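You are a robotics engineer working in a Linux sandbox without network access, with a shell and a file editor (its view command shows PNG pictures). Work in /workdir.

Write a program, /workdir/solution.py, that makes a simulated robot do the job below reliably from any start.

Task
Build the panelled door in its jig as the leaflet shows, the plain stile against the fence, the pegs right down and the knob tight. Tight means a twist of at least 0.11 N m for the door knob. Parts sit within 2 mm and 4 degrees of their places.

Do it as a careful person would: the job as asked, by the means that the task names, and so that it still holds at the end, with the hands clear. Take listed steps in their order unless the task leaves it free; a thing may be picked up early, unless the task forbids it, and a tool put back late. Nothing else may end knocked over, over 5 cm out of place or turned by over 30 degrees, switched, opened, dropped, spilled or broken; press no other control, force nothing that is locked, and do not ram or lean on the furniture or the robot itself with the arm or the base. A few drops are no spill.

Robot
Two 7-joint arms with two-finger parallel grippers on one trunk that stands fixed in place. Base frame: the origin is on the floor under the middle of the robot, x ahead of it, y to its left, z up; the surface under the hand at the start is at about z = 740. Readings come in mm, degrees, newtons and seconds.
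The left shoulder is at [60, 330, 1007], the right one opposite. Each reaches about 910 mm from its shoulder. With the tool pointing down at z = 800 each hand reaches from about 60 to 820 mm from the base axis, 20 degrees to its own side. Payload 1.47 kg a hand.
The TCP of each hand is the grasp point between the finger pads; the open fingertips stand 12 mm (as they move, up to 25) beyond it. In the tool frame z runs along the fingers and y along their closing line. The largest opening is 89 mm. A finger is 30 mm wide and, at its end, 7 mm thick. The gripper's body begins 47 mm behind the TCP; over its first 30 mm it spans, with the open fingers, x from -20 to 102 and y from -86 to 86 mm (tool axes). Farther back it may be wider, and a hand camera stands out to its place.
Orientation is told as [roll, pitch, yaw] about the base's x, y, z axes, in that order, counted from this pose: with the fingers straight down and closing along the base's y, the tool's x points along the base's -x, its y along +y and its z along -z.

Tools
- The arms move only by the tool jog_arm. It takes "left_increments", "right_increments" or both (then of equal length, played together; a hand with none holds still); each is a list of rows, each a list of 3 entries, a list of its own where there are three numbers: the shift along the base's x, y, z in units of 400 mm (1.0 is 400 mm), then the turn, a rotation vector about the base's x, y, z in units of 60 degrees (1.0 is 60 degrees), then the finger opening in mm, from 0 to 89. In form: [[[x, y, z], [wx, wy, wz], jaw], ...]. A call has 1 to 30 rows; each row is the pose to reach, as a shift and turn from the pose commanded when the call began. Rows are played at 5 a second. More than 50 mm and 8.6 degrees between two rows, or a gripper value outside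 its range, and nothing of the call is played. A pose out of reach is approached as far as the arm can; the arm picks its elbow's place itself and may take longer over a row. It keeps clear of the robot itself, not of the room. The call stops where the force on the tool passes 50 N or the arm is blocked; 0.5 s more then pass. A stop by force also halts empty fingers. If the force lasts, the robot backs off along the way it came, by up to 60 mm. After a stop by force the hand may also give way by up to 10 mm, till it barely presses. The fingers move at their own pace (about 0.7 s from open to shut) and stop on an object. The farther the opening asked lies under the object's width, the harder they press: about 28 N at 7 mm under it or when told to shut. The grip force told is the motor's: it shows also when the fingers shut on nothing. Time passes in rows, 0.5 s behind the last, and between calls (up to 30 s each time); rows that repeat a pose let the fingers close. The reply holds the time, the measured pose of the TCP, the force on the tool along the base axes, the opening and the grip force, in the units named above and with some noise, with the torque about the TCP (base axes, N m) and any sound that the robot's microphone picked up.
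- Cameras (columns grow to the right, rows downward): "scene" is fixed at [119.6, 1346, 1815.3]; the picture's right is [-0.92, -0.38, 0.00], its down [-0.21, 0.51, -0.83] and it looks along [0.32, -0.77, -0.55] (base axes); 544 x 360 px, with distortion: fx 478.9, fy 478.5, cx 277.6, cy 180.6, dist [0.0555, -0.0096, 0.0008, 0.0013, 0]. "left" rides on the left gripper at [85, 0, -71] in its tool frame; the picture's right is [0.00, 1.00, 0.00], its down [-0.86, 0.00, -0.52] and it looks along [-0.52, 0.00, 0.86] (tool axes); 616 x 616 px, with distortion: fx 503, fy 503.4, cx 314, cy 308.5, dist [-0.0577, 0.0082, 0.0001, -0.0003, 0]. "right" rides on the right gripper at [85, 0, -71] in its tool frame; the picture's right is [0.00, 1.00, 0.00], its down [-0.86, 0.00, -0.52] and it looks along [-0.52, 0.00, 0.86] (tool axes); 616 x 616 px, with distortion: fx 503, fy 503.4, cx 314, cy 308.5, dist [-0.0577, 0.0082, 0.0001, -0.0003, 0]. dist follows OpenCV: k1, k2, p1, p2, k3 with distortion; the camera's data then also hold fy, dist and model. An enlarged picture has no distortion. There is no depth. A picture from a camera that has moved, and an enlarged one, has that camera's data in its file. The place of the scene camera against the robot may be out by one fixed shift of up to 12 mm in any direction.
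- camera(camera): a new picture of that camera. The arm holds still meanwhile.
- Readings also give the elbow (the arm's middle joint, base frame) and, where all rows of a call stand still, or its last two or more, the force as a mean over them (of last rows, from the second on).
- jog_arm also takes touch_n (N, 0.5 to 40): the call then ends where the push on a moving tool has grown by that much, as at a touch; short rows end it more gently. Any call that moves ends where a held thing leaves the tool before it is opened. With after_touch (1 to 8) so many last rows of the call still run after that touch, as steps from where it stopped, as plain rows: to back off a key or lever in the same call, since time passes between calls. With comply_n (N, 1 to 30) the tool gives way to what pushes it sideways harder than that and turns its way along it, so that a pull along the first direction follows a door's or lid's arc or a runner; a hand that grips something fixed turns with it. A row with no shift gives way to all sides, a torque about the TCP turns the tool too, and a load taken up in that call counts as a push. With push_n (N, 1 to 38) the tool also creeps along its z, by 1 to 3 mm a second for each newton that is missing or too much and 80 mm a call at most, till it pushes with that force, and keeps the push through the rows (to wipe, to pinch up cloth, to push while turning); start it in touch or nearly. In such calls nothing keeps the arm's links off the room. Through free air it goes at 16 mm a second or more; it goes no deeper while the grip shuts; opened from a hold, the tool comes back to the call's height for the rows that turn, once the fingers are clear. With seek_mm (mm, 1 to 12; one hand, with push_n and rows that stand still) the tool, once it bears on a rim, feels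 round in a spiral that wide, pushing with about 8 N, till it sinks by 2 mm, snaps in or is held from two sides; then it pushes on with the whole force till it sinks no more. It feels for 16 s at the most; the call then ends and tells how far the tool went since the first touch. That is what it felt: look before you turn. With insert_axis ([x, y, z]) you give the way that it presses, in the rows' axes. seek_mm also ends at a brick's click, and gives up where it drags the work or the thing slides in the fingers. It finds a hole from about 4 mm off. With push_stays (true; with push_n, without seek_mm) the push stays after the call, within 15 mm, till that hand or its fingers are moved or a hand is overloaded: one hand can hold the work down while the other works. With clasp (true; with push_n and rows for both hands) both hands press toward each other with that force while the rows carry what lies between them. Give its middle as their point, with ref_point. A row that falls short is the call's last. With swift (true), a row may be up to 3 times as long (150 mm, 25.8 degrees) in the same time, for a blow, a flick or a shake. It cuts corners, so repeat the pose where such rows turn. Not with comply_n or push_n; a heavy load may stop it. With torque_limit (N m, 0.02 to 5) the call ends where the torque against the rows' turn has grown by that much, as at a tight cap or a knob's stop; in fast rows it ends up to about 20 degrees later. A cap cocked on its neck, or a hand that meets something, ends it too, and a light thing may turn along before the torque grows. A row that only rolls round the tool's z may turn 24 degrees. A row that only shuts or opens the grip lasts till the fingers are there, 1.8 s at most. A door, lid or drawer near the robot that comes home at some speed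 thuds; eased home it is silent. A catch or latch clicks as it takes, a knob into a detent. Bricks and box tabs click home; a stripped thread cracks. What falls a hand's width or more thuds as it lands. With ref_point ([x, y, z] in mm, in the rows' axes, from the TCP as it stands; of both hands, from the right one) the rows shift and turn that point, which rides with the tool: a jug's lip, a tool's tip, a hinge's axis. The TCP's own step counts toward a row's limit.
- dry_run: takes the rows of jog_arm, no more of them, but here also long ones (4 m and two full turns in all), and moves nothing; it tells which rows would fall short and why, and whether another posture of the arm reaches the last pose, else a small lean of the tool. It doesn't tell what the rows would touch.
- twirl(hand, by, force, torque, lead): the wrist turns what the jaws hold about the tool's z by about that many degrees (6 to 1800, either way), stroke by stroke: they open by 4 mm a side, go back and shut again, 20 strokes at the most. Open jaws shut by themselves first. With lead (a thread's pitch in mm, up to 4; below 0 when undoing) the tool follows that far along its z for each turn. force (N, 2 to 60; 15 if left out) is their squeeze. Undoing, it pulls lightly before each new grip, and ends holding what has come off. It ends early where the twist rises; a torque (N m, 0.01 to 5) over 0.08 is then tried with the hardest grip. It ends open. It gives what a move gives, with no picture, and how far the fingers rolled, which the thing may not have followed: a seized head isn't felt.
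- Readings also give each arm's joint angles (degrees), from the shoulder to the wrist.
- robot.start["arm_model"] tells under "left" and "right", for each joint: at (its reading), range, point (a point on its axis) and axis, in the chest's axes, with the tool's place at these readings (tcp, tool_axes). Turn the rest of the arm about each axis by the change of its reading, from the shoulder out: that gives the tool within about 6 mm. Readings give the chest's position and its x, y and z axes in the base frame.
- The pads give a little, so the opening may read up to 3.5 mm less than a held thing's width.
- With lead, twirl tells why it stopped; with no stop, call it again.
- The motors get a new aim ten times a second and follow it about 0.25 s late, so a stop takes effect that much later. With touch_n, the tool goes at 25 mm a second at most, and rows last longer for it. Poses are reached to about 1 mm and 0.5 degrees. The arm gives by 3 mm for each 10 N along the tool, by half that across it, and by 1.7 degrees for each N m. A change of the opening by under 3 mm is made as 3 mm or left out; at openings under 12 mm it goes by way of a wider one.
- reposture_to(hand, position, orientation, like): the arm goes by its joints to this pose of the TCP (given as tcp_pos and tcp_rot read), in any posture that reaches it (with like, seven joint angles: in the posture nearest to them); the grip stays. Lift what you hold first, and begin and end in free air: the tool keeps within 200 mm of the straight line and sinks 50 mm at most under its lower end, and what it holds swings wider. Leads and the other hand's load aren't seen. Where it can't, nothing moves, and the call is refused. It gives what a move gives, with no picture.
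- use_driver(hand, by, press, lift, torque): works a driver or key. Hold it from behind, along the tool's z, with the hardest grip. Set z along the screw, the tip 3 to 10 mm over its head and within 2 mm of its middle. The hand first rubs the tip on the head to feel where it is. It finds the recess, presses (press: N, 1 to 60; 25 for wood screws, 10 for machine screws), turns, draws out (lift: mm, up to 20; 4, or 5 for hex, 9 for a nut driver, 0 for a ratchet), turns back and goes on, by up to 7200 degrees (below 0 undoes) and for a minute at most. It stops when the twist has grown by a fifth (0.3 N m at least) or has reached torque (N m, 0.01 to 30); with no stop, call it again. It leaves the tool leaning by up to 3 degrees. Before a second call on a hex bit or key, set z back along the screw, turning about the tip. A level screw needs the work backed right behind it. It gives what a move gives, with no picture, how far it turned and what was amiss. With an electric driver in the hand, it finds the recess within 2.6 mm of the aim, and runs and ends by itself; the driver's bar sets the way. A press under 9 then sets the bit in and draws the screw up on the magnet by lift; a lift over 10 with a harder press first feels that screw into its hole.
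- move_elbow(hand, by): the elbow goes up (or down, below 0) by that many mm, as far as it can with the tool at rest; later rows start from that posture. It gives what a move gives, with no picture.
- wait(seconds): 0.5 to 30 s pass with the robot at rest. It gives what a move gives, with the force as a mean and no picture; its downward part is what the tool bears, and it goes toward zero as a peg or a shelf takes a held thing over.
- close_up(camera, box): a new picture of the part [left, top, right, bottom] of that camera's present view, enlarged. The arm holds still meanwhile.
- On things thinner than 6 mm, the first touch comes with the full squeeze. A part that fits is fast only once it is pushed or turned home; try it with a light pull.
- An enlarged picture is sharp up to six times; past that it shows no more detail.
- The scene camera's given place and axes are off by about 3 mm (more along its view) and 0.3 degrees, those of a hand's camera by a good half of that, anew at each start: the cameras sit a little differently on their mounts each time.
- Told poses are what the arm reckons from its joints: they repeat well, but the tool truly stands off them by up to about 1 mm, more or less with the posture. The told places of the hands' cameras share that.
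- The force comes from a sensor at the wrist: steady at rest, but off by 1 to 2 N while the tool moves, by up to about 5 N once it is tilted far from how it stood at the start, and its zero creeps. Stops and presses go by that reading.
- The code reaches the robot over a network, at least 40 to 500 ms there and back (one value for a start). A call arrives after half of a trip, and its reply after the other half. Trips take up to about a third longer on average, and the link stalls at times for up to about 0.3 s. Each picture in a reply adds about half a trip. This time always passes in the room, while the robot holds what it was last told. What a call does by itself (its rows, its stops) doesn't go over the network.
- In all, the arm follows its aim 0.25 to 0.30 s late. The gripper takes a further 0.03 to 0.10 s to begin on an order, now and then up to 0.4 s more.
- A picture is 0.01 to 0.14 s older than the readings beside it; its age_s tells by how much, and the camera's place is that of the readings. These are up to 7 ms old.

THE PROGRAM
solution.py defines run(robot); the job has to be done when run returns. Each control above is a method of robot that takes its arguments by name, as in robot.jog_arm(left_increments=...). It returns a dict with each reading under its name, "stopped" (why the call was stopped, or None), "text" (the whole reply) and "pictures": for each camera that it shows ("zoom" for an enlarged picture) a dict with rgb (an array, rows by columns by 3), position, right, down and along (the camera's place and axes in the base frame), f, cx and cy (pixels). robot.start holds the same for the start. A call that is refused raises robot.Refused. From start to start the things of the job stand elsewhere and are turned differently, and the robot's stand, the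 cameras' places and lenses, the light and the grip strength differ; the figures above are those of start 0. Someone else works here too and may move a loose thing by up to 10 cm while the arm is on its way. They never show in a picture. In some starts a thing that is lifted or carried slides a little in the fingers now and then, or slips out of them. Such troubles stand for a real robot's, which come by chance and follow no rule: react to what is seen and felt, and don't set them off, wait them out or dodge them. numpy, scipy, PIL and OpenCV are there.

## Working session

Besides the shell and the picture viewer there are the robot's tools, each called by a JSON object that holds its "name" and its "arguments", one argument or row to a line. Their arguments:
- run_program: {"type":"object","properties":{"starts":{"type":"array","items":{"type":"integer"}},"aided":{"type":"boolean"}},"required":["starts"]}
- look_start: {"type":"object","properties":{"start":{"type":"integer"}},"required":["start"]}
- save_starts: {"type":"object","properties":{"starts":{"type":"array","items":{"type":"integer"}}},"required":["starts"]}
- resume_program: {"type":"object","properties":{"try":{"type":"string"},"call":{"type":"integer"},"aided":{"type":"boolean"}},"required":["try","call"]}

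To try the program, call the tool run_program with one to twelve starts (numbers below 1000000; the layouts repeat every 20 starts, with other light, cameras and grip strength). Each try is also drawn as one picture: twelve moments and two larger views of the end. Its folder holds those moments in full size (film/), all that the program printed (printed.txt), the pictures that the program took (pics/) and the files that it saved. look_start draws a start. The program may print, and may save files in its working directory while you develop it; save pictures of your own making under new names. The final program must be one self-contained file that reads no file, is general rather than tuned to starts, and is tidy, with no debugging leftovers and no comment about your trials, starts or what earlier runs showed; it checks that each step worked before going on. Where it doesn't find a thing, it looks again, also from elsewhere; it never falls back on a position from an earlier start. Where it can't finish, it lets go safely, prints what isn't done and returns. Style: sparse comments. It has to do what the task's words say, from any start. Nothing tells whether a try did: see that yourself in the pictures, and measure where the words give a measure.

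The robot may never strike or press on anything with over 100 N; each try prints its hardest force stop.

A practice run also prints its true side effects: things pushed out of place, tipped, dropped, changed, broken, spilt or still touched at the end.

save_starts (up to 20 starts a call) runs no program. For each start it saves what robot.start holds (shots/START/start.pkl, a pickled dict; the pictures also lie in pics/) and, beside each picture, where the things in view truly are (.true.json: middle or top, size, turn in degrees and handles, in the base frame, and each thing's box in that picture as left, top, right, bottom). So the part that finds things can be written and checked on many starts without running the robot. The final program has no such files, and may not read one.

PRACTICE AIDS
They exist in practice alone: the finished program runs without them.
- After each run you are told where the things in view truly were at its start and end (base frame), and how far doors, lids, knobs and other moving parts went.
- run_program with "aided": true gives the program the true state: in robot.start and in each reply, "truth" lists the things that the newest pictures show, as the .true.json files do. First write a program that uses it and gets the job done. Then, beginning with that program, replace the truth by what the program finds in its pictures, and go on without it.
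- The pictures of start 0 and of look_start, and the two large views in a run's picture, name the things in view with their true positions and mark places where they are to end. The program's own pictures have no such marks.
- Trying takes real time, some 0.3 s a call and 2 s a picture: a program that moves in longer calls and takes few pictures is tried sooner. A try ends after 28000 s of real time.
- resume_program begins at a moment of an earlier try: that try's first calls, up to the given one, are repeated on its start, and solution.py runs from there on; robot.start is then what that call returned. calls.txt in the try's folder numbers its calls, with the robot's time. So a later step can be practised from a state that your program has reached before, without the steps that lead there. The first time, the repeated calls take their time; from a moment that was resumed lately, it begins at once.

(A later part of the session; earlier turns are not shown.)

```bash
cd /workdir && cat dev/s0_head.py dev/s1_shapes.py dev/s2_vision.py
```

```text
"""Builds the panelled door in its jig, in the leaflet's order.

Lengths are in mm, angles in degrees. A hand's frame has its origin at the TCP, x away from its
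camera, y along the closing line and z up the fingers. A part's frame has its origin in the
middle of its underside, x along it, and its groove (if it has just one) toward -y.
"""
import itertools
from collections import Counter, namedtuple

import cv2
import numpy as np
from scipy.ndimage import gaussian_filter1d
from scipy.optimize import linprog
from scipy.spatial.transform import Rotation

TABLE = 740.0
UP = np.array([0.0, 0.0, 1.0])


class Trouble(Exception):
    """A step went wrong in a way that a fresh look and another try may mend."""


class GiveUp(Exception):
    """The job cannot be finished."""


def vec(*values):
    return np.array(values, float)


def unit(v):
    return v / (np.linalg.norm(v, axis=-1, keepdims=True) + 1e-9)


def wrap(angle, period=360.0):
    return (angle + period / 2) % period - period / 2


def turn(yaw=0.0, pitch=0.0, roll=0.0):
    return Rotation.from_euler('xyz', [roll, pitch, yaw], degrees=True).as_matrix()


def spin(rotvec):
    return Rotation.from_rotvec(rotvec, degrees=True).as_matrix()


def rotvec(matrix):
    return Rotation.from_matrix(matrix).as_rotvec(degrees=True)


class Pose:
    def __init__(self, p=(0, 0, 0), R=None):
        self.p = np.array(p, float)
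        self.R = np.eye(3) if R is None else np.array(R, float)

    def __call__(self, points):
        return np.asarray(points, float) @ self.R.T + self.p

    def __mul__(self, other):
        return Pose(self(other.p), self.R @ other.R)

    def inv(self):
        return Pose(-self.p @ self.R, self.R.T)

    def local(self, points):
        return (np.asarray(points, float) - self.p) @ self.R

    def shifted(self, d):
        return Pose(self.p + d, self.R)

    def raised(self, dz):
        return self.shifted(dz * UP)

    def at_height(self, z):
        return self.raised(z - self.p[2])

    @property
    def yaw(self):
        return float(np.degrees(np.arctan2(-self.R[0, 1], self.R[1, 1])))

    @property
    def tilt(self):
        return float(np.degrees(np.arccos(np.clip(self.R[2, 2], -1, 1))))

    def __repr__(self):
        return '(%.1f, %.1f, %.1f | yaw %.1f, tilt %.1f)' % (*self.p, self.yaw, self.tilt)


def flat(x, y, z, yaw=0.0):
    return Pose((x, y, z), turn(yaw))


OPEN = 89.0
LENS = vec(-85.0, 0.0, 70.6)
LENS_TILT = 31.2
CAMERA = Pose(LENS, turn(0, -LENS_TILT) @ np.array([[0, 1, 0], [1, 0, 0], [0, 0, -1.0]]))


def tip_depth(gap):
    """How far the fingertips stand beyond the TCP; they swing on 55 mm links."""
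    return np.sqrt(55.0 ** 2 - (35.5 - (OPEN - gap) / 2) ** 2) - 29.9


# ---------------------------------------------------------------- shapes

HOLE = 5.25
BOARD = 12.0
STUD = vec(0, 2, 18)
# The knob stands this high on the start of its thread, and its axis leans this far when it lies on its side.
THREAD = 6.0
KNOB_LEAN = 72.0


class Shape:
    """A thing's material and its boxes (x0, x1, y0, y1, z0, z1)."""

    def __init__(self, stuff, boxes):
        self.stuff = stuff
        self.boxes = np.array(boxes, float).reshape(-1, 3, 2)
        self.low, self.high = self.boxes[:, :, 0].min(0), self.boxes[:, :, 1].max(0)

    def contains(self, points):
        points = np.asarray(points)[..., None, :]
        return ((self.boxes[:, :, 0] < points) & (points < self.boxes[:, :, 1])).all(-1).any(-1)


class Flat(Shape):
    """With points on its main face, and along the upper edges of its first boxes and holes."""

    def __init__(self, stuff, boxes, holes=(), edged=None, pitch=3.0):
        super().__init__(stuff, boxes)
        self.holes = holes
        rows = []
        for box in self.boxes[:edged]:
            for axis, end in itertools.product((0, 1), (0, 1)):
                low, high = box[1 - axis]
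                out = np.eye(3)[axis] * (2 * end - 1)
                for s in np.linspace(low + 2.5, high - 2.5, int((high - low - 5) / pitch) + 2):
                    point = vec(s, s, box[2, 1])
                    point[axis] = box[axis, end]
                    if not (self.contains(point + 0.3 * (out - UP)) or self.contains(point + 0.3 * (UP - out))):
                        rows.append((*point, *out, box[2, 1] - box[2, 0]))
        for x, y, z in holes:
            for a in np.arange(16) * np.pi / 8:
                radial = vec(np.cos(a), np.sin(a), 0)
                rows.append((*(vec(x, y, z) + HOLE * radial), *-radial, 0.0))
        rows = np.array(rows)
        self.points, self.normals, self.drops = rows[:, :3], rows[:, 3:6], rows[:, 6]
        (x0, x1), (y0, y1), (_, top) = self.boxes[0]
        xs, ys = (np.linspace(a + 6, b - 6, 11 if b - a > 100 else 3) for a, b in ((x0, x1), (y0, y1)))
        self.face = np.array(list(itertools.product(xs, ys, [top])))
        self.skin = np.array([(x, y, box[2, 0]) for box in self.boxes
                              for x in np.linspace(*box[0] + (2, -2), 25) for y in np.linspace(*box[1] + (2, -2), 5)])


class OnEdge(Flat):
    """A flat part on its narrow side. The points on its face keep out of the dark groove."""

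    def __init__(self, shape):
        super().__init__(shape.stuff, [(*shape.boxes[0, 0], -9, 9, 0, np.ptp(shape.boxes[0, 1]))])
        self.face[:, 1] = np.resize((-6, 6, 6, -6, -6, 6), len(self.face))


class Turned(Shape):
    """A body of revolution about z, in convex pieces of (height, radius) rings."""

    def __init__(self, stuff, pieces, boxes, face):
        super().__init__(stuff, boxes)
        self.face = np.array(face, float)
        a = np.arange(32) * np.pi / 16
        self.pieces = [np.vstack([np.c_[r * np.cos(a), r * np.sin(a), z + 0 * a] for z, r in piece])
                       for piece in pieces]
        self.skin = np.vstack(self.pieces + [piece[:-32] + f * (piece[32:] - piece[:-32])
                                             for piece in self.pieces for f in np.arange(1, 6) / 6])


STILE = Flat('oak', [(-130, 130, -18, 18, 0, 18)], [(-109, -5, 18), (109, -5, 18)])
SHAPES = {
    'plain stile': STILE,
    'knob stile': STILE,
    'rail': Flat('oak', [(-61.8, 61.8, -20, 20, 0, 18), (-88.6, 88.6, -13, 11, 6, 12), (-68, 68, 11, 20, 6, 12)],
                  [(-75, -1, 12), (75, -1, 12)]),
    'muntin': Flat('oak', [(-89.5, 89.5, -16, 16, 0, 18), (-95.7, 95.7, -9, 9, 6, 12)]),
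    'panel': Flat('pine', [(-96, 96, -29, 29, 6.5, 11), (-89.5, 89.5, -22.5, 22.5, 0, 11.5),
                            (-82, 82, -15, 15, 0, 16)], edged=1),
    'rack': Flat('beech', [(-82, 82, -20, 20, 0, 16)]),
    # The jig's origin is on the board, in the middle of the fence's inner face; x points to the fence.
    'jig': Flat('beech', [(0, 22, -155, 155, 0, 9), (-26, 0, 131, 155, 0, 9), (-26, 0, -155, -131, 0, 9),
                          (-36, -26, 133, 155, 0, 9), (-36, -26, -155, -133, 0, 9),
                          (-248, 22, -155, 155, -BOARD, 0)], edged=3),
    # The leaflet leans back from its lower edge, in whose middle its origin lies.
    'leaflet': Flat('paper', [(h / 2, 195, -212, 212, h, h + 30) for h in range(0, 270, 30)], edged=1),
    'stud': Turned('steel', [[(0.5, 2.8), (11, 2.8), (12, 2.2)]], [(-3, 3, -3, 3, 0, 12)], [(0, 0, z) for z in (3, 6, 9)]),
    'peg': Turned('walnut', [[(0, 3), (3, 5), (37, 5), (40, 3)]], [(-5, 5, -5, 5, 0, 40)],
                  [(0, 0, z) for z in range(3, 39, 3)]),
    'knob': Turned('walnut', [[(10, 7.25), (16.5, 15), (23, 15), (26.5, 9.5), (27, 2)], [(0, 10), (2, 10), (6, 7.25)],
                              [(6, 7.25), (10, 7.25)]], [(-14, 14, -14, 14, 14, 27), (-10, 10, -10, 10, 0, 14)],
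                   list(itertools.product((-7, 0, 7), (-7, 0, 7), (20,)))),
}
ON_EDGE = {kind + ' on edge': kind for kind in ('plain stile', 'knob stile', 'rail', 'muntin')}
SHAPES.update({name: OnEdge(SHAPES[kind]) for name, kind in ON_EDGE.items()})
PARTS = {'plain stile': 1, 'rail': 2, 'panel': 2, 'muntin': 1, 'knob stile': 1, 'peg': 4, 'knob': 1}


class Thing:
    def __init__(self, kind, pose, fit=0.0):
        self.kind, self.pose, self.fit = kind, pose, fit
        self.shape = SHAPES[kind]
        self.built = False

    @property
    def part(self):
        return ON_EDGE.get(self.kind, self.kind)

    @property
    def middle(self):
        return self.pose((self.shape.low + self.shape.high) / 2)

    @property
    def round(self):
        return isinstance(self.shape, Turned)

    @property
    def lying(self):
        return self.round and self.pose.tilt > 20

    def moved(self, middle, R=None):
        """A copy with its middle at that point."""
        R = self.pose.R if R is None else R
        return Thing(self.kind, Pose(middle - R @ self.pose.local(self.middle), R))

    def __repr__(self):
        return '%s %r' % (self.kind, self.pose)


def corners(box):
    return np.array(list(itertools.product(*box)))


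def finger_boxes(gap):
    """Each finger's plate, rib and links, in the hand's frame."""
    tip, inner = -tip_depth(gap), gap / 2
    boxes = []
    for side in (1, -1):
        for half, thick, z0, z1 in ((16, 7.5, 0, 40), (8, 13.5, 8, 40), (14, 19, 38, 48), (8, 33, 48, 58)):
            boxes.append([(-half, half), sorted((side * inner, side * (inner + thick))), (tip + z0, tip + z1)])
    return np.array(boxes, float)


def hidden(eye, points, things):
    """Which points have one of the things between themselves and the eye."""
    covered = np.zeros(len(points), bool)
    for thing in things:
        start, end = thing.pose.local(eye), thing.pose.local(points)
        ray = end - start
        ray[np.abs(ray) < 1e-6] = 1e-6
        for box in thing.shape.boxes:
            a, b = (box[:, 0] + 0.2 - start) / ray, (box[:, 1] - 0.2 - start) / ray
            covered |= np.maximum(np.minimum(a, b).max(1), 0) < np.minimum(np.maximum(a, b).min(1), 1)
    return covered


# ---------------------------------------------------------------- pictures and edge fitting

# log(R/G), log(G) and log(B/G), counted from the bench top's.
TINTS = {'bench': [(0, 0, 0)], 'oak': [(0.50, 0.2, -0.25)], 'pine': [(0.33, 0.6, -0.02)],
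         'beech': [(0.43, 0.35, -0.09)], 'walnut': [(0.55, -0.55, -0.03), (0.61, -1.05, -0.16)],
         'board': [(0.38, -0.35, 0.09)], 'paper': [(0.21, 0.65, 0.2)], 'steel': [(0.25, 0.3, 0.1)]}
TINT_SPREAD = vec(0.09, 0.36, 0.09)


def likeness(tint, stuff):
    """Near 1 where the tint is that of this material."""
    misfit = np.min([(((tint - one) / TINT_SPREAD) ** 2).sum(-1) for one in TINTS[stuff]], 0)
    return (1 / (1 + (misfit / 3.5) ** 3)).astype(np.float32)


class View:
    """One picture of a hand's camera. mount corrects the told place of the camera."""

    def __init__(self, picture, hand_pose, gap, mount=None, green=(-0.19, 4.7, -0.25)):
        self.image = np.asarray(picture['rgb'], np.float32)
        logs = np.log(cv2.GaussianBlur(self.image, (0, 0), 0.8) + 8)
        tint = logs - logs[..., 1:2] * (1, 0, 1)
        bench = (tint[..., 0] < -0.04) & (tint[..., 2] < -0.06) & (tint[..., 0] + tint[..., 2] < -0.28)
        self.green = np.median(tint[bench], 0) if bench.mean() > 0.08 else green
        self.tint = (tint - self.green).astype(np.float32)
        self.size = vec(*self.image.shape[1::-1])
        self.focal = vec(picture['f'], picture.get('fy', picture['f']))
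        self.centre = vec(picture['cx'], picture['cy'])
        self.dist = np.array(picture['dist'], float) if 'dist' in picture else np.zeros(5)
        self.hand, self.gap = hand_pose, gap
        self.told = hand_pose * CAMERA
        self.correct(mount or Pose())

    def correct(self, mount):
        self.camera = self.told * mount
        self.eye = self.camera.p
        self.fingers = np.zeros(self.image.shape[:2], np.uint8)
        for box in finger_boxes(self.gap):
            hull = cv2.convexHull(self.project(self.hand(corners(box))).round().astype(np.int32))
            cv2.fillConvexPoly(self.fingers, hull, 1)
        self.fingers = cv2.dilate(self.fingers, np.ones((13, 13), np.uint8))

    def project(self, points):
        q = self.camera.local(points)
        xy = np.clip(q[..., :2] / np.maximum(q[..., 2:], 1.0), -1.6, 1.6)
        x, y = xy[..., 0], xy[..., 1]
        k1, k2, p1, p2, k3 = self.dist
        r2 = x * x + y * y
        gain = 1 + r2 * (k1 + r2 * (k2 + r2 * k3))
        bent = np.stack([x * gain + 2 * p1 * x * y + p2 * (r2 + 2 * x * x),
                         y * gain + p1 * (r2 + 2 * y * y) + 2 * p2 * x * y], -1)
        return bent * self.focal + self.centre

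    def on_plane(self, pixels, z):
        plain = ((np.asarray(pixels, float) - self.centre) / self.focal).reshape(-1, 1, 2)
        xy = cv2.undistortPoints(plain, np.eye(3), self.dist).reshape(-1, 2)
        rays = np.c_[xy, np.ones(len(xy))] @ self.camera.R.T
        return self.eye + rays * ((z - self.eye[2]) / np.minimum(rays[:, 2], -1e-3))[:, None]

    def shows(self, pixels, border=4):
        inside = ((pixels > border) & (pixels < self.size - 1 - border)).all(-1)
        u, v = np.moveaxis(np.clip(pixels, 0, self.size - 1).astype(int), -1, 0)
        return inside & (self.fingers[v, u] == 0)

    def sample(self, pixels, image=None):
        image = self.image if image is None else image
        grid = np.atleast_3d(pixels).astype(np.float32) if pixels.ndim == 3 else pixels[:, None].astype(np.float32)
        values = cv2.remap(image, grid[..., 0], grid[..., 1], cv2.INTER_LINEAR, borderMode=cv2.BORDER_REPLICATE)
        return values if pixels.ndim == 3 else values[:, 0]

    def scale(self, point):
        """Pixels to the millimetre at that point."""
        return self.focal[0] / max(self.camera.local(point)[2], 20.0)

    def find_edges(self, pixels, normals, span, inner, shaded=False):
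        """Along each normal, the offset to the clearest step away from the inner colour, and its height."""
        steps = np.arange(-np.ceil(span) - 3, np.ceil(span) + 3.1, 0.5)
        along = normals[:, ::-1] * (1, -1)
        lines = pixels[:, None] + steps[None, :, None] * normals[:, None]
        profile = sum(self.sample(lines + t * along[:, None]) for t in (-1.5, -0.5, 0.5, 1.5)) / 4
        if shaded:
            profile *= np.clip(np.linalg.norm(inner) / (np.linalg.norm(profile, axis=-1, keepdims=True) + 1), 1, 3.5)
        slope = gaussian_filter1d(profile, 1.6, axis=1, order=1, mode='nearest') * 2
        beyond = profile[:, np.minimum(np.arange(len(steps)) + 5, len(steps) - 1)]
        before = profile[:, np.maximum(np.arange(len(steps)) - 5, 0)]
        away = unit(beyond - inner)
        # Light changes the inner colour's brightness but hardly its hue.
        unlike = np.linalg.norm(unit(before) - unit(inner), axis=-1)
        response = np.maximum((slope * away).sum(-1), 0) / (1 + (unlike / 0.2) ** 2)
        best = (response * np.exp(-0.4 * (steps / span) ** 2) * (np.abs(steps) <= span)).argmax(1)
        rows = np.arange(len(pixels))
        signal = (slope * unit(beyond - before)[rows, best][:, None]).sum(-1)
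        for _ in range(2):
            best = np.clip(best, 2, len(steps) - 3)
            best = best + np.stack([signal[rows, best + k] for k in (-1, 0, 1)]).argmax(0) - 1
        a, b, c = (signal[rows, best + k] for k in (-1, 0, 1))
        offset = steps[best] + 0.5 * np.clip((a - c) / np.minimum(2 * (a - 2 * b + c), -1e-6), -1, 1)
        contrast = np.where((b >= a) & (b >= c), response[rows, best], 0)
        return offset, contrast / (np.linalg.norm(before[rows, best], axis=-1) + 60)


def outline(view, thing, others, fine):
    """The thing's visible edge points in the room, with their pixels and outward normals."""
    shape, pose = thing.shape, thing.pose
    if thing.round:
        hulls = []
        for piece in shape.pieces:
            ring = pose(piece)
            ring = ring[cv2.convexHull(view.project(ring).astype(np.float32), returnPoints=False)[:, 0]]
            hulls.append((ring, view.project(ring)))
        points, normals = [], []
        for ring, flat_ring in hulls:
            sides = np.roll(flat_ring, -1, 0) - flat_ring
            run = np.r_[0, np.cumsum(np.linalg.norm(sides, axis=1))]
            spots = np.linspace(0, run[-1], int(run[-1] / view.scale(pose.p) / 1.6) + 4, endpoint=False) + 1e-3
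            i = np.searchsorted(run, spots) - 1
            f = ((spots - run[i]) / (run[i + 1] - run[i]))[:, None]
            for point, normal in zip(ring[i] * (1 - f) + np.roll(ring, -1, 0)[i] * f, unit(sides[i])[:, ::-1] * (1, -1)):
                probe = tuple(view.project(point) + 2 * normal)
                if all(cv2.pointPolygonTest(h.astype(np.float32), probe, False) < 0 for _, h in hulls):
                    points.append(point)
                    normals.append(normal)
        points, normals = np.array(points), np.array(normals)
        pixels = view.project(points)
        keep = ~hidden(view.eye, points, others)
    else:
        points, out = pose(shape.points), shape.normals @ pose.R.T
        pixels = view.project(points)
        along = unit(view.project(points + 0.5 * np.cross(pose.R[:, 2], out)) - pixels)
        normals = along[:, ::-1] * (1, -1)
        normals *= np.sign(((view.project(points + 0.5 * out) - pixels) * normals).sum(1))[:, None]
        flank = ((view.project(points - shape.drops[:, None] * pose.R[:, 2]) - pixels) * normals).sum(1)
        flank /= view.scale(pose.p)
        # A narrow strip of side face beyond an edge would be taken for the edge.
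        keep = (flank < 0.25) | (fine & (flank > 3.0))
        probes = points - 0.6 * out + 0.4 * pose.R[:, 2]
        keep &= ~hidden(view.eye, probes, others + [thing])
        for other in others:
            keep &= ~other.shape.contains(other.pose.local(points + 2 * out - 1.5 * pose.R[:, 2]))
    keep &= view.shows(pixels) & view.shows(pixels + 4 * normals)
    return points[keep], pixels[keep], normals[keep]


def solve(rows, offsets, weights, prior, drift, width):
    """Robust least squares for a step, with a prior that pulls the drift back to zero."""
    step = np.zeros(rows.shape[1])
    for softness in (3, 2, 1.4, 1, 1):
        w = weights / (1 + ((offsets - rows @ step) / (softness * width)) ** 2) ** 2
        normal = (rows * w[:, None]).T @ rows + np.diag(prior ** -2.0)
        step = np.linalg.solve(normal, rows.T @ (w * offsets) - drift / prior ** 2)
    return step


def sensitivity(view, points, normals, pivot):
    """How far each edge pixel moves along its normal for a shift (mm) or a turn (degrees) about pivot."""
    base = view.project(points)
    shift = np.stack([((view.project(points + 0.1 * e) - base) * normals).sum(1) * 10 for e in np.eye(3)], 1)
    return np.c_[shift, np.radians(np.cross(points - pivot, shift))]


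# How far a fit may move a thing: three shifts and three turns.
FAST = 1e-4
LEVEL = vec(30, 30, FAST, FAST, FAST, 20)
SHIFT = vec(30, 30, FAST, FAST, FAST, FAST)
LEANING = vec(30, 30, 1.0, 1.0, 1.0, 20)


def refine(thing, view, others=(), prior=None, spans=(5, 3, 1.6, 1.0, 1.0), frame=np.eye(3)):
    """A copy of the thing, fitted to the view's edges. Its fit is the share of its edges and colour that is there."""
    others = [t for t in others if t is not thing]
    thing = Thing(thing.kind, thing.pose)
    if prior is None and thing.round:
        prior = SHIFT if abs(thing.pose.R[2, 2]) > 0.9 else LEVEL
    elif prior is None:
        prior = LEVEL if thing.pose.tilt < 0.5 else LEANING
    drift = np.zeros(6)
    for span in spans:
        points, pixels, normals = outline(view, thing, others, span < 1.5)
        if len(points) < 8:
            return thing
        pivot, scale = thing.middle, view.scale(points.mean(0))
        inner = np.median(view.sample(pixels - 0.7 * (min(span, 4) * scale + 2) * normals), 0)
        offsets, contrast = view.find_edges(pixels, normals, max(span * scale, 1.5), inner, thing.shape.stuff == 'walnut')
        rows = sensitivity(view, points, normals, pivot) / scale
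        rows, offsets = np.c_[rows[:, :3] @ frame, rows[:, 3:] @ frame], offsets / scale
        weights = np.clip((contrast * (1.4 if thing.round else 1) - 0.015) / 0.05, 0, 1)
        width = max(0.32 if thing.round else 0.25, 0.4 / scale)
        step = solve(rows, offsets, weights * 0.2 / width ** 2, prior, drift, width + max(span - 1.2, 0) / 3)
        drift += step
        R = spin(frame @ step[3:])
        thing.pose = Pose(pivot + frame @ step[:3] + R @ (thing.pose.p - pivot), R @ thing.pose.R)
    found = (weights > 0.15) & (np.abs(offsets - rows @ step) < 2.2 * width)
    face = thing.pose(thing.shape.face)
    face = face[in_sight(view, face, others)]
    if len(face):
        colour = likeness(view.sample(view.project(face), view.tint), thing.shape.stuff).mean()
        thing.fit = found.mean() * min(1.0, colour + 0.25)
    return thing


def in_sight(view, points, things=()):
    return view.shows(view.project(points)) & ~hidden(view.eye, points + 0.4 * UP, things)


def share_in_view(view, thing, others=()):
    points = thing.pose(thing.shape.face if thing.round else thing.shape.points)
    return in_sight(view, points, [t for t in others if t.kind != 'rack']).mean()


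# The open left-hand finger's outline as its camera sees it: ends of straight edges, in the hand's frame.
FINGER_EDGES = np.array([[(-14.76, 47.6, -10.81), (-14.76, 50.8, -10.81)], [(-9, 44.63, -10.88), (10, 44.63, -10.88)],
                         [(14.9, 44.63, -6), (14.9, 44.63, 14)], [(-15.76, 51.58, -7), (-15.76, 51.58, 2)]])


def finger_outline(view):
    f = np.linspace(0, 1, 12)[:, None]
    points, normals = [], []
    for side in (1, -1):
        centre = view.project(view.hand(vec(0, 48 * side, 5)))
        for a, b in FINGER_EDGES * (1, side, 1):
            line = view.hand(a * (1 - f) + b * f)
            pixels = view.project(line)
            normal = unit(pixels[-1] - pixels[0])[::-1] * (1, -1)
            points.append(line)
            normals.append(np.tile(normal * np.sign((pixels[5] - centre) @ normal), (len(f), 1)))
    return np.vstack(points), np.vstack(normals)


def find_mount(views):
    """How the camera truly sits against its told place, from where it sees its own open fingers."""
    drift = np.zeros(6)
    for view in views:
        view.correct(Pose())
    for span in (16, 10, 5, 2.5, 2):
        rows, offsets, weights = [], [], []
        for view in views:
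            points, normals = finger_outline(view)
            pixels = view.project(points)
            inner = np.median(view.sample(pixels - (span + 2) * normals), 0)
            offset, contrast = view.find_edges(pixels, normals, span, inner)
            row = -sensitivity(view, points, normals, view.eye)
            rows.append(np.c_[row[:, :3] @ view.told.R, row[:, 3:] @ view.told.R])
            offsets.append(offset)
            weights.append(np.clip((contrast - 0.02) / 0.08, 0, 1))
        rows, offsets, weights = map(np.concatenate, (rows, offsets, weights))
        step = solve(rows, offsets, weights * 0.3 / len(views), vec(1.2, 1.2, 1.2, 0.08, 0.08, 0.08), drift, span / 3)
        drift += step
        for view in views:
            view.correct(Pose(drift[:3], spin(drift[3:])))
    return Pose(drift[:3], spin(drift[3:]))
```

```bash
cd /workdir && cat dev/s2b_find.py dev/s3_arm.py
```

```text
# ---------------------------------------------------------------- finding things

class Mosaic:
    """The views laid together as seen from straight above, true for what lies at height z."""
    CORNER, CELL, SIZE = vec(160, -800), 2.0, (450, 800)

    def __init__(self, views, z):
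        self.z = z
        cells = np.moveaxis(np.indices(self.SIZE), 0, -1)
        grid = np.dstack([self.CORNER + self.CELL * cells, np.full(self.SIZE, z)])
        nearest = np.full(self.SIZE, np.inf)
        layers = np.zeros((*self.SIZE, 9), np.float32)
        for view in views:
            pixels = view.project(grid)
            tint = view.sample(pixels, view.tint)
            slopes = [cv2.Sobel(tint, -1, *d) * vec(1, 0.5, 1) / 4 for d in ((0, 1), (1, 0))]
            distance = np.where(view.shows(pixels), np.linalg.norm(grid - view.eye, axis=-1), np.inf)
            layers[distance < nearest] = np.dstack([tint, *slopes])[distance < nearest]
            nearest = np.minimum(nearest, distance)
        self.seen, self.tint = np.isfinite(nearest), layers[..., :3]
        self.edges = []
        for a in np.arange(12) * np.pi / 12:
            step = np.linalg.norm(layers[..., 3:6] * np.cos(a) + layers[..., 6:] * np.sin(a), axis=-1)
            self.edges.append(cv2.GaussianBlur(cv2.dilate(np.clip(step / 0.2 - 0.25, 0, 1), None), (3, 3), 0))
        self.edges = np.array(self.edges)
        green = cv2.erode(((likeness(self.tint, 'bench') > 0.5) & self.seen).astype(np.uint8), np.ones((7, 7)))
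        self.bench = np.ones(self.SIZE, np.uint8)
        if green.any():
            self.bench = cv2.fillConvexPoly(green * 0, cv2.convexHull(cv2.findNonZero(green)), 1)
            self.bench = cv2.dilate(self.bench, np.ones((7, 7)))

    def cells(self, points):
        cells = np.rint((points[..., :2] - self.CORNER) / self.CELL).astype(int)
        return np.clip(cells[..., 0], 0, self.SIZE[0] - 1), np.clip(cells[..., 1], 0, self.SIZE[1] - 1)

    def places(self, mask):
        return self.CORNER + self.CELL * np.argwhere(mask)

    def match(self, kind, count):
        """The best places for a flat shape by its colour and outline: (score, x, y, yaw)."""
        shape = SHAPES[kind]
        colour = likeness(self.tint, shape.stuff) * self.seen
        solid = cv2.morphologyEx((colour > 0.3).astype(np.uint8), cv2.MORPH_CLOSE, np.ones((9, 9)))
        depth = cv2.distanceTransform(solid, cv2.DIST_L2, 3) * self.CELL
        spots = self.places(depth > np.ptp(shape.boxes[0, :2], axis=1).min() / 2 - 5)
        centre = shape.face.mean(0)
        sides = []
        for normal in ((1, 0, 0), (-1, 0, 0), (0, 1, 0), (0, -1, 0)):
            points = shape.points[(shape.normals @ normal > 0.99) & (shape.drops > 0)]
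            sides.append((points[np.linspace(0, len(points) - 1, 12).astype(int)] - centre, 90 * abs(normal[1])))
        found = []
        for yaw in np.arange(0, 360 if kind == 'jig' else 180, 1.5):
            R = turn(yaw)
            face = ((shape.face - centre) @ R.T)[:, :2]
            good = spots[sum(solid[self.cells(spots + corner)] for corner in face[[0, 2, -3, -1]]) > 2]
            inside = colour[self.cells(good[:, None] + face)].mean(1)
            good = good[inside > 0.55]
            if not len(good):
                continue
            edge = np.array([self.edges[int(round((yaw + facing) / 15)) % 12]
                             [self.cells(good[:, None] + (points @ R.T)[:, :2])].mean(1) for points, facing in sides])
            score = np.minimum(inside[inside > 0.55] + 0.15, 1) * edge.mean(0)
            found += [(score[i], *(good[i] - (R @ centre)[:2]), yaw) for i in np.argsort(-score)[:40]]
        best = []
        for one in sorted(found, reverse=True):
            if len(best) < count and all(np.hypot(one[1] - b[1], one[2] - b[2]) > 20 for b in best):
                best.append(one)
        return best


def best_view(views, thing):
    return max(views, key=lambda view: share_in_view(view, thing) - np.linalg.norm(view.eye - thing.middle) / 2000)


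def find_jig(views):
    for _, x, y, yaw in Mosaic(views, TABLE + BOARD + 9).match('jig', 2):
        jig = Thing('jig', flat(x, y, TABLE + BOARD, yaw))
        jig = refine(jig, best_view(views, jig))
        if jig.fit > 0.6:
            return jig
    return None


def find_leaflet(views):
    """The leaflet, by the long lower edge of the largest white patch on the bench."""
    mosaic = Mosaic(views, TABLE)
    paper = ((likeness(mosaic.tint, 'paper') > 0.5) & mosaic.seen & (mosaic.bench > 0)).astype(np.uint8)
    paper = cv2.morphologyEx(cv2.morphologyEx(paper, cv2.MORPH_CLOSE, np.ones((5, 5))), cv2.MORPH_OPEN, np.ones((3, 3)))
    patches = cv2.findContours(paper, cv2.RETR_EXTERNAL, cv2.CHAIN_APPROX_NONE)[0]
    if not patches:
        return None
    hull = cv2.approxPolyDP(cv2.convexHull(max(patches, key=len)), 2.5, True)[:, 0, ::-1]
    hull = mosaic.CORNER + mosaic.CELL * hull
    for a, b in sorted(zip(hull, np.roll(hull, -1, 0)), key=lambda ends: (ends[0] + ends[1])[0]):
        if 385 < np.linalg.norm(b - a) < 450:
            return Thing('leaflet', flat(*(a + b) / 2, TABLE, wrap(np.degrees(np.arctan2(*(a - b)[::-1])) + 90, 180)))
    return None


def support(things, points):
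    """For each point, the height of the highest surface over or under it."""
    heights = np.full(len(points), TABLE)
    for thing in things:
        if isinstance(thing.shape, Flat) and thing.kind != 'leaflet':
            local = thing.pose.local(np.c_[points[:, :2], np.full(len(points), thing.middle[2])])
            for box in thing.shape.boxes:
                over = ((box[:2, 0] < local[:, :2]) & (local[:, :2] < box[:2, 1])).all(1)
                heights[over] = np.maximum(heights[over], thing.pose(local[over] * (1, 1, 0) + box[2, 1] * UP)[:, 2])
    return heights


def settle(thing, things):
    """A copy of the thing, sunk and tipped onto what lies under it."""
    skin = thing.pose(thing.shape.skin)
    heights = support(things, skin)
    skin -= thing.middle
    if np.ptp(heights) < 0.5:
        return thing.moved(vec(*thing.middle[:2], heights[0] - skin[:, 2].min()))
    z, a, b = linprog((1, 0, 0), -np.c_[np.ones(len(skin)), skin[:, :2]], skin[:, 2] - heights,
                      bounds=[(None, None), (-0.55, 0.55), (-0.55, 0.55)]).x
    return thing.moved(vec(*thing.middle[:2], z), spin(np.degrees(np.arctan([b, -a, 0]))) @ thing.pose.R)


def resting(thing, things):
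    """The poses that a flat part may have here: level on one of the surfaces, or leaning across them."""
    heights = support(things, thing.pose(thing.shape.skin))
    levels = {round(z, 1) for z in heights if np.mean(np.abs(heights - z) < 0.5) > 0.4}
    return [thing.pose.at_height(z) for z in levels] + ([settle(thing, things).pose] if np.ptp(heights) > 2 else [])


def lodge(thing, view, pixel, things):
    """Where a round thing that shows at this pixel comes to rest."""
    rest = thing.moved(vec(0, 0, TABLE + BOARD + 25))
    for _ in range(3):
        middle = view.on_plane(pixel, rest.middle[2])[0]
        shifts = [0.0, 2.0, -2.0] if thing.lying else [0.0]
        rest = min((settle(thing.moved(middle + shift * thing.pose.R[:, 1]), things) for shift in shifts),
                   key=lambda one: round(one.middle[2], 1))
        if abs(rest.middle[2] - middle[2]) < 1:
            break
    x, y, _ = rest.pose.R[:, 2]
    heading = np.degrees(np.arctan2(y, x)) if np.hypot(x, y) > 0.02 else 0.0
    return rest.moved(view.on_plane(pixel, rest.middle[2])[0], turn(heading, rest.pose.tilt))


def overlap(a, b, slack=(1, 1, 3)):
    """The share of a's face that lies within b."""
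    points = b.pose.local(a.pose(a.shape.face))
    return ((points > b.shape.low - slack) & (points < b.shape.high + slack)).all(1).mean()


def has_stud(view, stile):
    around = stile.pose([(x, 2 + y, z) for x in (-1.5, 0, 1.5) for y in (-1.5, 0, 1.5) for z in (23, 26, 29)])
    tint = view.sample(view.project(around), view.tint)
    wood = np.median(view.sample(view.project(stile.pose(stile.shape.face)), view.tint), 0)
    return np.percentile((tint - wood) @ (-1, 0, 1), 75) > 0.2


def find_flat(views, kinds, known, height=18, piled=False):
    """The flat things of these kinds that the views show, best first; with piled, also those right on top of known ones."""
    mosaic = Mosaic(views, TABLE + height)
    found = []
    for kind in {'plain stile' if kind == 'knob stile' else kind for kind in kinds}:
        for score, x, y, yaw in mosaic.match(kind, 6 + len(known)):
            guess = Thing(kind, flat(x, y, mosaic.z - SHAPES[kind].face[0, 2], yaw))
            if score < 0.55 or not piled and any(overlap(guess, t, (8, 8, 30)) > 0.85 for t in known if t.kind in PARTS):
                continue
            view, tries = best_view(views, guess), []
            for pose in resting(guess, known):
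                # What lies higher or lower than the mosaic's plane shows off its place there.
                top = pose(guess.shape.face.mean(0))
                pose = pose.shifted(view.on_plane(view.project(vec(x, y, mosaic.z)), top[2])[0] - top)
                tries += [refine(Thing(kind, pose * flat(0, 0, 0, half)), view, known)
                          for half in ((0, 180) if guess.shape.holes else (0,))]
            thing = max(tries, key=lambda t: t.fit + 0.1 * (t.pose.tilt < 0.5))
            if kind == 'plain stile' and has_stud(view, thing):
                thing.kind = 'knob stile'
            thing.fit *= score
            found.append(thing)
    return best_apart([t for t in found if t.kind in kinds], known)


def find_on_edge(views, kinds, known):
    names = [name for name, kind in ON_EDGE.items() if kind in kinds]
    return [thing for thing in find_flat(views, names, known, 38) if thing.fit > 0.7 and thing.pose.tilt < 5] if names else []


def best_apart(found, known):
    kept = []
    for thing in sorted(found, key=lambda t: -t.fit):
        if thing.fit > 0.45 and all(overlap(thing, other) < 0.5 for other in kept + known if other.kind in PARTS):
            kept.append(thing)
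    return kept


def seated(things):
    """Pegs and knob as they would stand in the rack, in the built stiles' holes and on the stud."""
    guesses = []
    for thing in things:
        if thing.kind == 'rack':
            guesses += [Thing('peg', flat(*thing.pose(vec(x, 0, 4)))) for x in (-60, -20, 20, 60)]
        if thing.built and 'stile' in thing.kind:
            guesses += [Thing('peg', flat(*thing.pose(vec(x, y, 0)))) for x, y, _ in thing.shape.holes]
        if thing.built and thing.kind == 'knob stile':
            guesses.append(Thing('knob', flat(*thing.pose(STUD + THREAD * UP))))
    return guesses


def dark_patches(view, bench):
    """The middle pixel, breadth, length and heading of each small patch of walnut on the bench."""
    mask = likeness(view.tint, 'walnut') > np.maximum(likeness(view.tint, 'board'), 0.6)
    mask = cv2.morphologyEx(mask.astype(np.uint8), cv2.MORPH_OPEN, np.ones((3, 3)))
    for patch in cv2.findContours(mask * (1 - view.fingers), cv2.RETR_EXTERNAL, cv2.CHAIN_APPROX_NONE)[0]:
        centre, size, angle = cv2.minAreaRect(view.on_plane(patch[:, 0], TABLE + 15)[:, :2].astype(np.float32))
        if 5 < min(size) < 42 and max(size) < 60 and bench.bench[bench.cells(vec(*centre))]:
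            yield view.project(vec(*centre, TABLE + 15)), min(size), max(size), angle + 90 * (size[1] > size[0])


def find_turned(views, kinds, known):
    """Pegs and knob, standing or lying: dark patches that keep their place and outline in every view."""
    guesses, bench = seated(known), Mosaic(views, TABLE)
    taken = [thing for thing in known if thing.round]
    for view in views:
        for pixel, breadth, length, heading in dark_patches(view, bench):
            if any(np.linalg.norm(view.project(thing.middle) - pixel) < 8 * view.scale(thing.middle) for thing in taken):
                continue
            if breadth > 19:
                kind, turns = 'knob', [turn(), turn(0, 180)] + [turn(yaw, KNOB_LEAN) for yaw in range(0, 360, 30)]
            else:
                kind, turns = 'peg', [turn()] + [turn(heading, 90)] * (length > 25)
            for guess in [lodge(Thing(kind, Pose(R=R)), view, pixel, known) for R in turns if kind in kinds]:
                if not any(other.kind == kind and np.linalg.norm(other.pose([(0, 0, 0), (0, 0, 20)])
                                                                 - guess.pose([(0, 0, 0), (0, 0, 20)])) < 4 for other in guesses):
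                    guesses.append(guess)
    found = []
    for guess in guesses:
        shown = sorted((view for view in views if share_in_view(view, guess) > 0.99),
                       key=lambda view: np.linalg.norm(view.eye - guess.middle))
        thing = refine(guess, shown[0], known, spans=(4, 2, 1, 1)) if guess.kind in kinds and shown else guess
        if thing.fit > 0.3:
            fits = [thing] + [refine(thing, view, known, spans=(4, 2, 1, 1)) for view in shown[1:3]]
            thing.fit = np.mean([t.fit * (np.linalg.norm(t.middle - thing.middle) < 6) for t in fits]) * (1 - 0.1 * thing.lying)
            found.append(thing)
    return best_apart(found, taken)


# ---------------------------------------------------------------- arms

WRIST_RANGE = (125.0, 630.0)


class Hand:
    def __init__(self, robot, side):
        self.robot, self.side = robot, side
        self.sign = 1 if side == 'left' else -1
        chest = Pose(robot.start['chest position'], np.array(robot.start['chest axes']).T)
        self.shoulder = chest(robot.start['arm_model'][side]['point'][0])
        self.read(robot.start)
        self.aim, self.jaw = self.pose, OPEN
        self.held = self.grip = self.width = None
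        self.parked = False
        view = View(robot.start['pictures'][side], self.pose, self.gap)
        self.first_views, self.green = [view], view.green
        self.mount = find_mount(self.first_views)

    def look(self):
        view = View(self.robot.camera(camera=self.side)['pictures'][self.side], self.pose, self.gap, self.mount, self.green)
        self.green = view.green
        if len(self.first_views) < 4 and self.gap > OPEN - 1:
            self.first_views.append(view)
            self.mount = find_mount(self.first_views)
        return view

    def read(self, reply):
        key = self.side + '_'
        self.pose = Pose(reply[key + 'tcp_pos'], turn(*reply[key + 'tcp_rot'][::-1]))
        self.force = np.array(reply[key + 'contact_force'])
        self.moment = np.array(reply[key + 'moment'])
        self.gap = reply[key + 'finger_gap']
        self.squeeze = reply[key + 'gripper_force']
        self.joints = reply[key + 'joint angles']
        self.reply = reply

    def stretch(self, pose):
        """The distance from shoulder to wrist, and the last joint's angle counted from its end."""
        axis = pose.R[:, 2]
        d = pose.p + 247 * axis - self.shoulder
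        out = unit(d - (d @ axis) * axis)
        roll = np.degrees(np.arctan2(np.cross(out, pose.R[:, 0]) @ axis, out @ pose.R[:, 0]))
        return np.linalg.norm(d - 76 * out), (roll + 15 * self.sign) % 360

    def strain(self, *poses):
        """0 where the poses are easy to take one after the other, inf where they are not possible."""
        worst, last = 0.0, None
        for pose in poses:
            reach, roll = self.stretch(pose)
            if not WRIST_RANGE[0] < reach < WRIST_RANGE[1] or not 25 < roll < 335:
                return np.inf
            if last is not None and abs(roll - last) > 180:
                return np.inf
            last = roll
            worst = max(worst, max(reach - 590, 200 - reach, 0) / 40 + max(abs(roll - 180) - 115, 0) / 40)
        return worst

    def play(self, rows, **options):
        """Plays (pose, jaw) rows; returns why they were stopped, or None."""
        self.parked = False
        for i in range(0, len(rows), 20):
            part = rows[i:i + 20]
            steps = [[((pose.p - self.aim.p) / 400).tolist(), (rotvec(pose.R @ self.aim.R.T) / 60).tolist(),
                      float(np.clip(jaw, 0, OPEN))] for pose, jaw in part]
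            self.read(self.robot.jog_arm(**{self.side + '_increments': steps}, **options))
            self.aim, self.jaw = part[-1]
            stopped = self.reply['stopped']
            miss = self.pose.p - self.aim.p
            slew = rotvec(self.pose.R @ self.aim.R.T)
            loaded = np.linalg.norm(self.force) > 3
            if not stopped and not loaded and (np.linalg.norm(miss) > 3.5 or np.linalg.norm(slew) > 2.5):
                log('SHORT', self.side, miss, slew, self.joints, self.reply['text'].split('chest axes')[-1][60:])
                stopped = 'fell short'
            if stopped:
                self.aim = self.pose
                return stopped
            if not loaded:
                # The commanded pose is not told; keep its estimate near what is measured.
                self.aim = Pose(self.aim.p + 0.35 * miss, spin(0.35 * slew) @ self.aim.R)
        return None

    def between(self, start, goal, step, long_way=False):
        """Poses from start to goal; with long_way the yaw keeps off the last joint's end."""
        swing = wrap(goal.yaw - start.yaw)
        if long_way:
            now = self.stretch(start)[1]
            if np.linalg.norm((start.p - self.aim.p)[:2]) < 1:
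                now += 360 * round((180 + self.sign * self.joints[6] - now) / 360)
            bearing = [np.degrees(np.arctan2(*(q.p - self.shoulder)[1::-1])) for q in (start, goal)]
            guess = self.stretch(goal)[1] - now + wrap(bearing[1] - bearing[0])
            swing = guess + wrap(swing - guess)
        lean = turn(-start.yaw) @ start.R
        change = rotvec(turn(-goal.yaw) @ goal.R @ lean.T)
        angle = np.hypot(swing, np.linalg.norm(change))
        count = int(max(np.linalg.norm(goal.p - start.p) / step, angle / min(7.5, 1.5 + step / 4))) + 1
        return [Pose(start.p + f * (goal.p - start.p), turn(start.yaw + f * swing) @ spin(f * change) @ lean)
                for f in np.arange(1, count + 1) / count]

    def line(self, goal, step=40.0, jaw=None, hold=0, **options):
        jaw = self.jaw if jaw is None else jaw
        poses = self.between(self.aim, goal, step) + [goal] * hold
        return self.play([(pose, jaw) for pose in poses], **options)

    def can_follow(self, poses):
        return all(WRIST_RANGE[0] - 5 < self.stretch(pose)[0] < WRIST_RANGE[1] + 8 for pose in poses)

    def route(self, start, stations, step):
        poses, last = [], start
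        for station in stations:
            poses += self.between(last, station, step, long_way=True)
            last = station
        return poses

    def cramped(self):
        """Whether the arm has drifted into a posture that would cost it reach."""
        return self.joints[0] > 85 or self.joints[1] < -10 or self.joints[5] < 0

    def twirl(self, by, **options):
        self.read(self.robot.twirl(hand=self.side, by=by, **options))
        self.aim, self.jaw = self.pose, self.gap
        return self.reply['fingers rolled'], self.reply['stopped']

    def reposture(self, goal):
        like = [-120, 50, 120, 120, -40, 90, self.sign * (self.stretch(goal)[1] - 180)]
        angles = Rotation.from_matrix(goal.R).as_euler('xyz', degrees=True)
        was = self.joints
        try:
            self.read(self.robot.reposture_to(hand=self.side, position=goal.p.tolist(),
                                              orientation=angles.tolist(), like=[float(a) for a in like]))
        except self.robot.Refused as why:
            print('The %s arm keeps its posture: %s' % (self.side, why))
        log('reposture', self.side, was, self.joints)
        self.aim = self.pose


def eye_pose(target, yaw, slant, distance, high=0.0):
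    """The hand pose whose camera looks slant degrees off the vertical, with target high degrees above its middle."""
    R = turn(yaw, LENS_TILT - slant)
    along = turn(yaw, high - slant) @ -UP
    return Pose(target - distance * along - R @ LENS, R)


BODY = np.array([(-22, 22, -86, 86, 47, 77), (-104, -60, -48, 48, 52, 100), (-90, 50, -60, 60, 77, 150),
                 (-55, 55, -55, 55, 150, 300)], float).reshape(-1, 3, 2)


def hand_boxes(gap):
    return np.vstack([finger_boxes(gap), BODY])


def lowest(pose, boxes):
    return pose.p[2] + (boxes.mean(2) @ pose.R[2] - np.ptp(boxes, axis=2) / 2 @ np.abs(pose.R[2])).min()


class Solids:
    """The things' boxes that reach above a height, to keep clear of."""

    def __init__(self, things, above=0.0):
        boxes = [(Pose((0, 0, 1e5)), np.zeros((3, 2)))]
        boxes += [(t.pose, box) for t in things for box in t.shape.boxes if t.pose(corners(box))[:, 2].max() > above]
        self.centres = np.array([pose(box.mean(1)) for pose, box in boxes])
        self.halves = np.array([np.ptp(box, axis=1) / 2 for _, box in boxes])
        self.axes = np.array([pose.R for pose, _ in boxes])

    def clearance(self, pose, boxes):
        """The least gap between these boxes, placed at pose, and the things'."""
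        half = np.ptp(boxes, axis=2) / 2
        between = self.centres - pose(boxes.mean(2))[:, None]
        cross = np.abs(pose.R.T @ self.axes)
        mine = np.abs(between @ pose.R) - half[:, None] - np.einsum('mij,mj->mi', cross, self.halves)
        theirs = np.abs(np.einsum('nmi,mij->nmj', between, self.axes)) - self.halves - np.einsum('mij,ni->nmj', cross, half)
        return np.maximum(mine, theirs).max(2).min()


def in_picture(pose, points):
    """The share of the points that a hand at this pose would see past its open fingers."""
    q = (pose * CAMERA).local(points)
    u, v = np.abs(q[:, 0] / q[:, 2]), q[:, 1] / q[:, 2]
    return np.mean((u < 0.56) & (np.abs(v) < 0.56) & ((v < 0.13) | (u < 0.28)))
```

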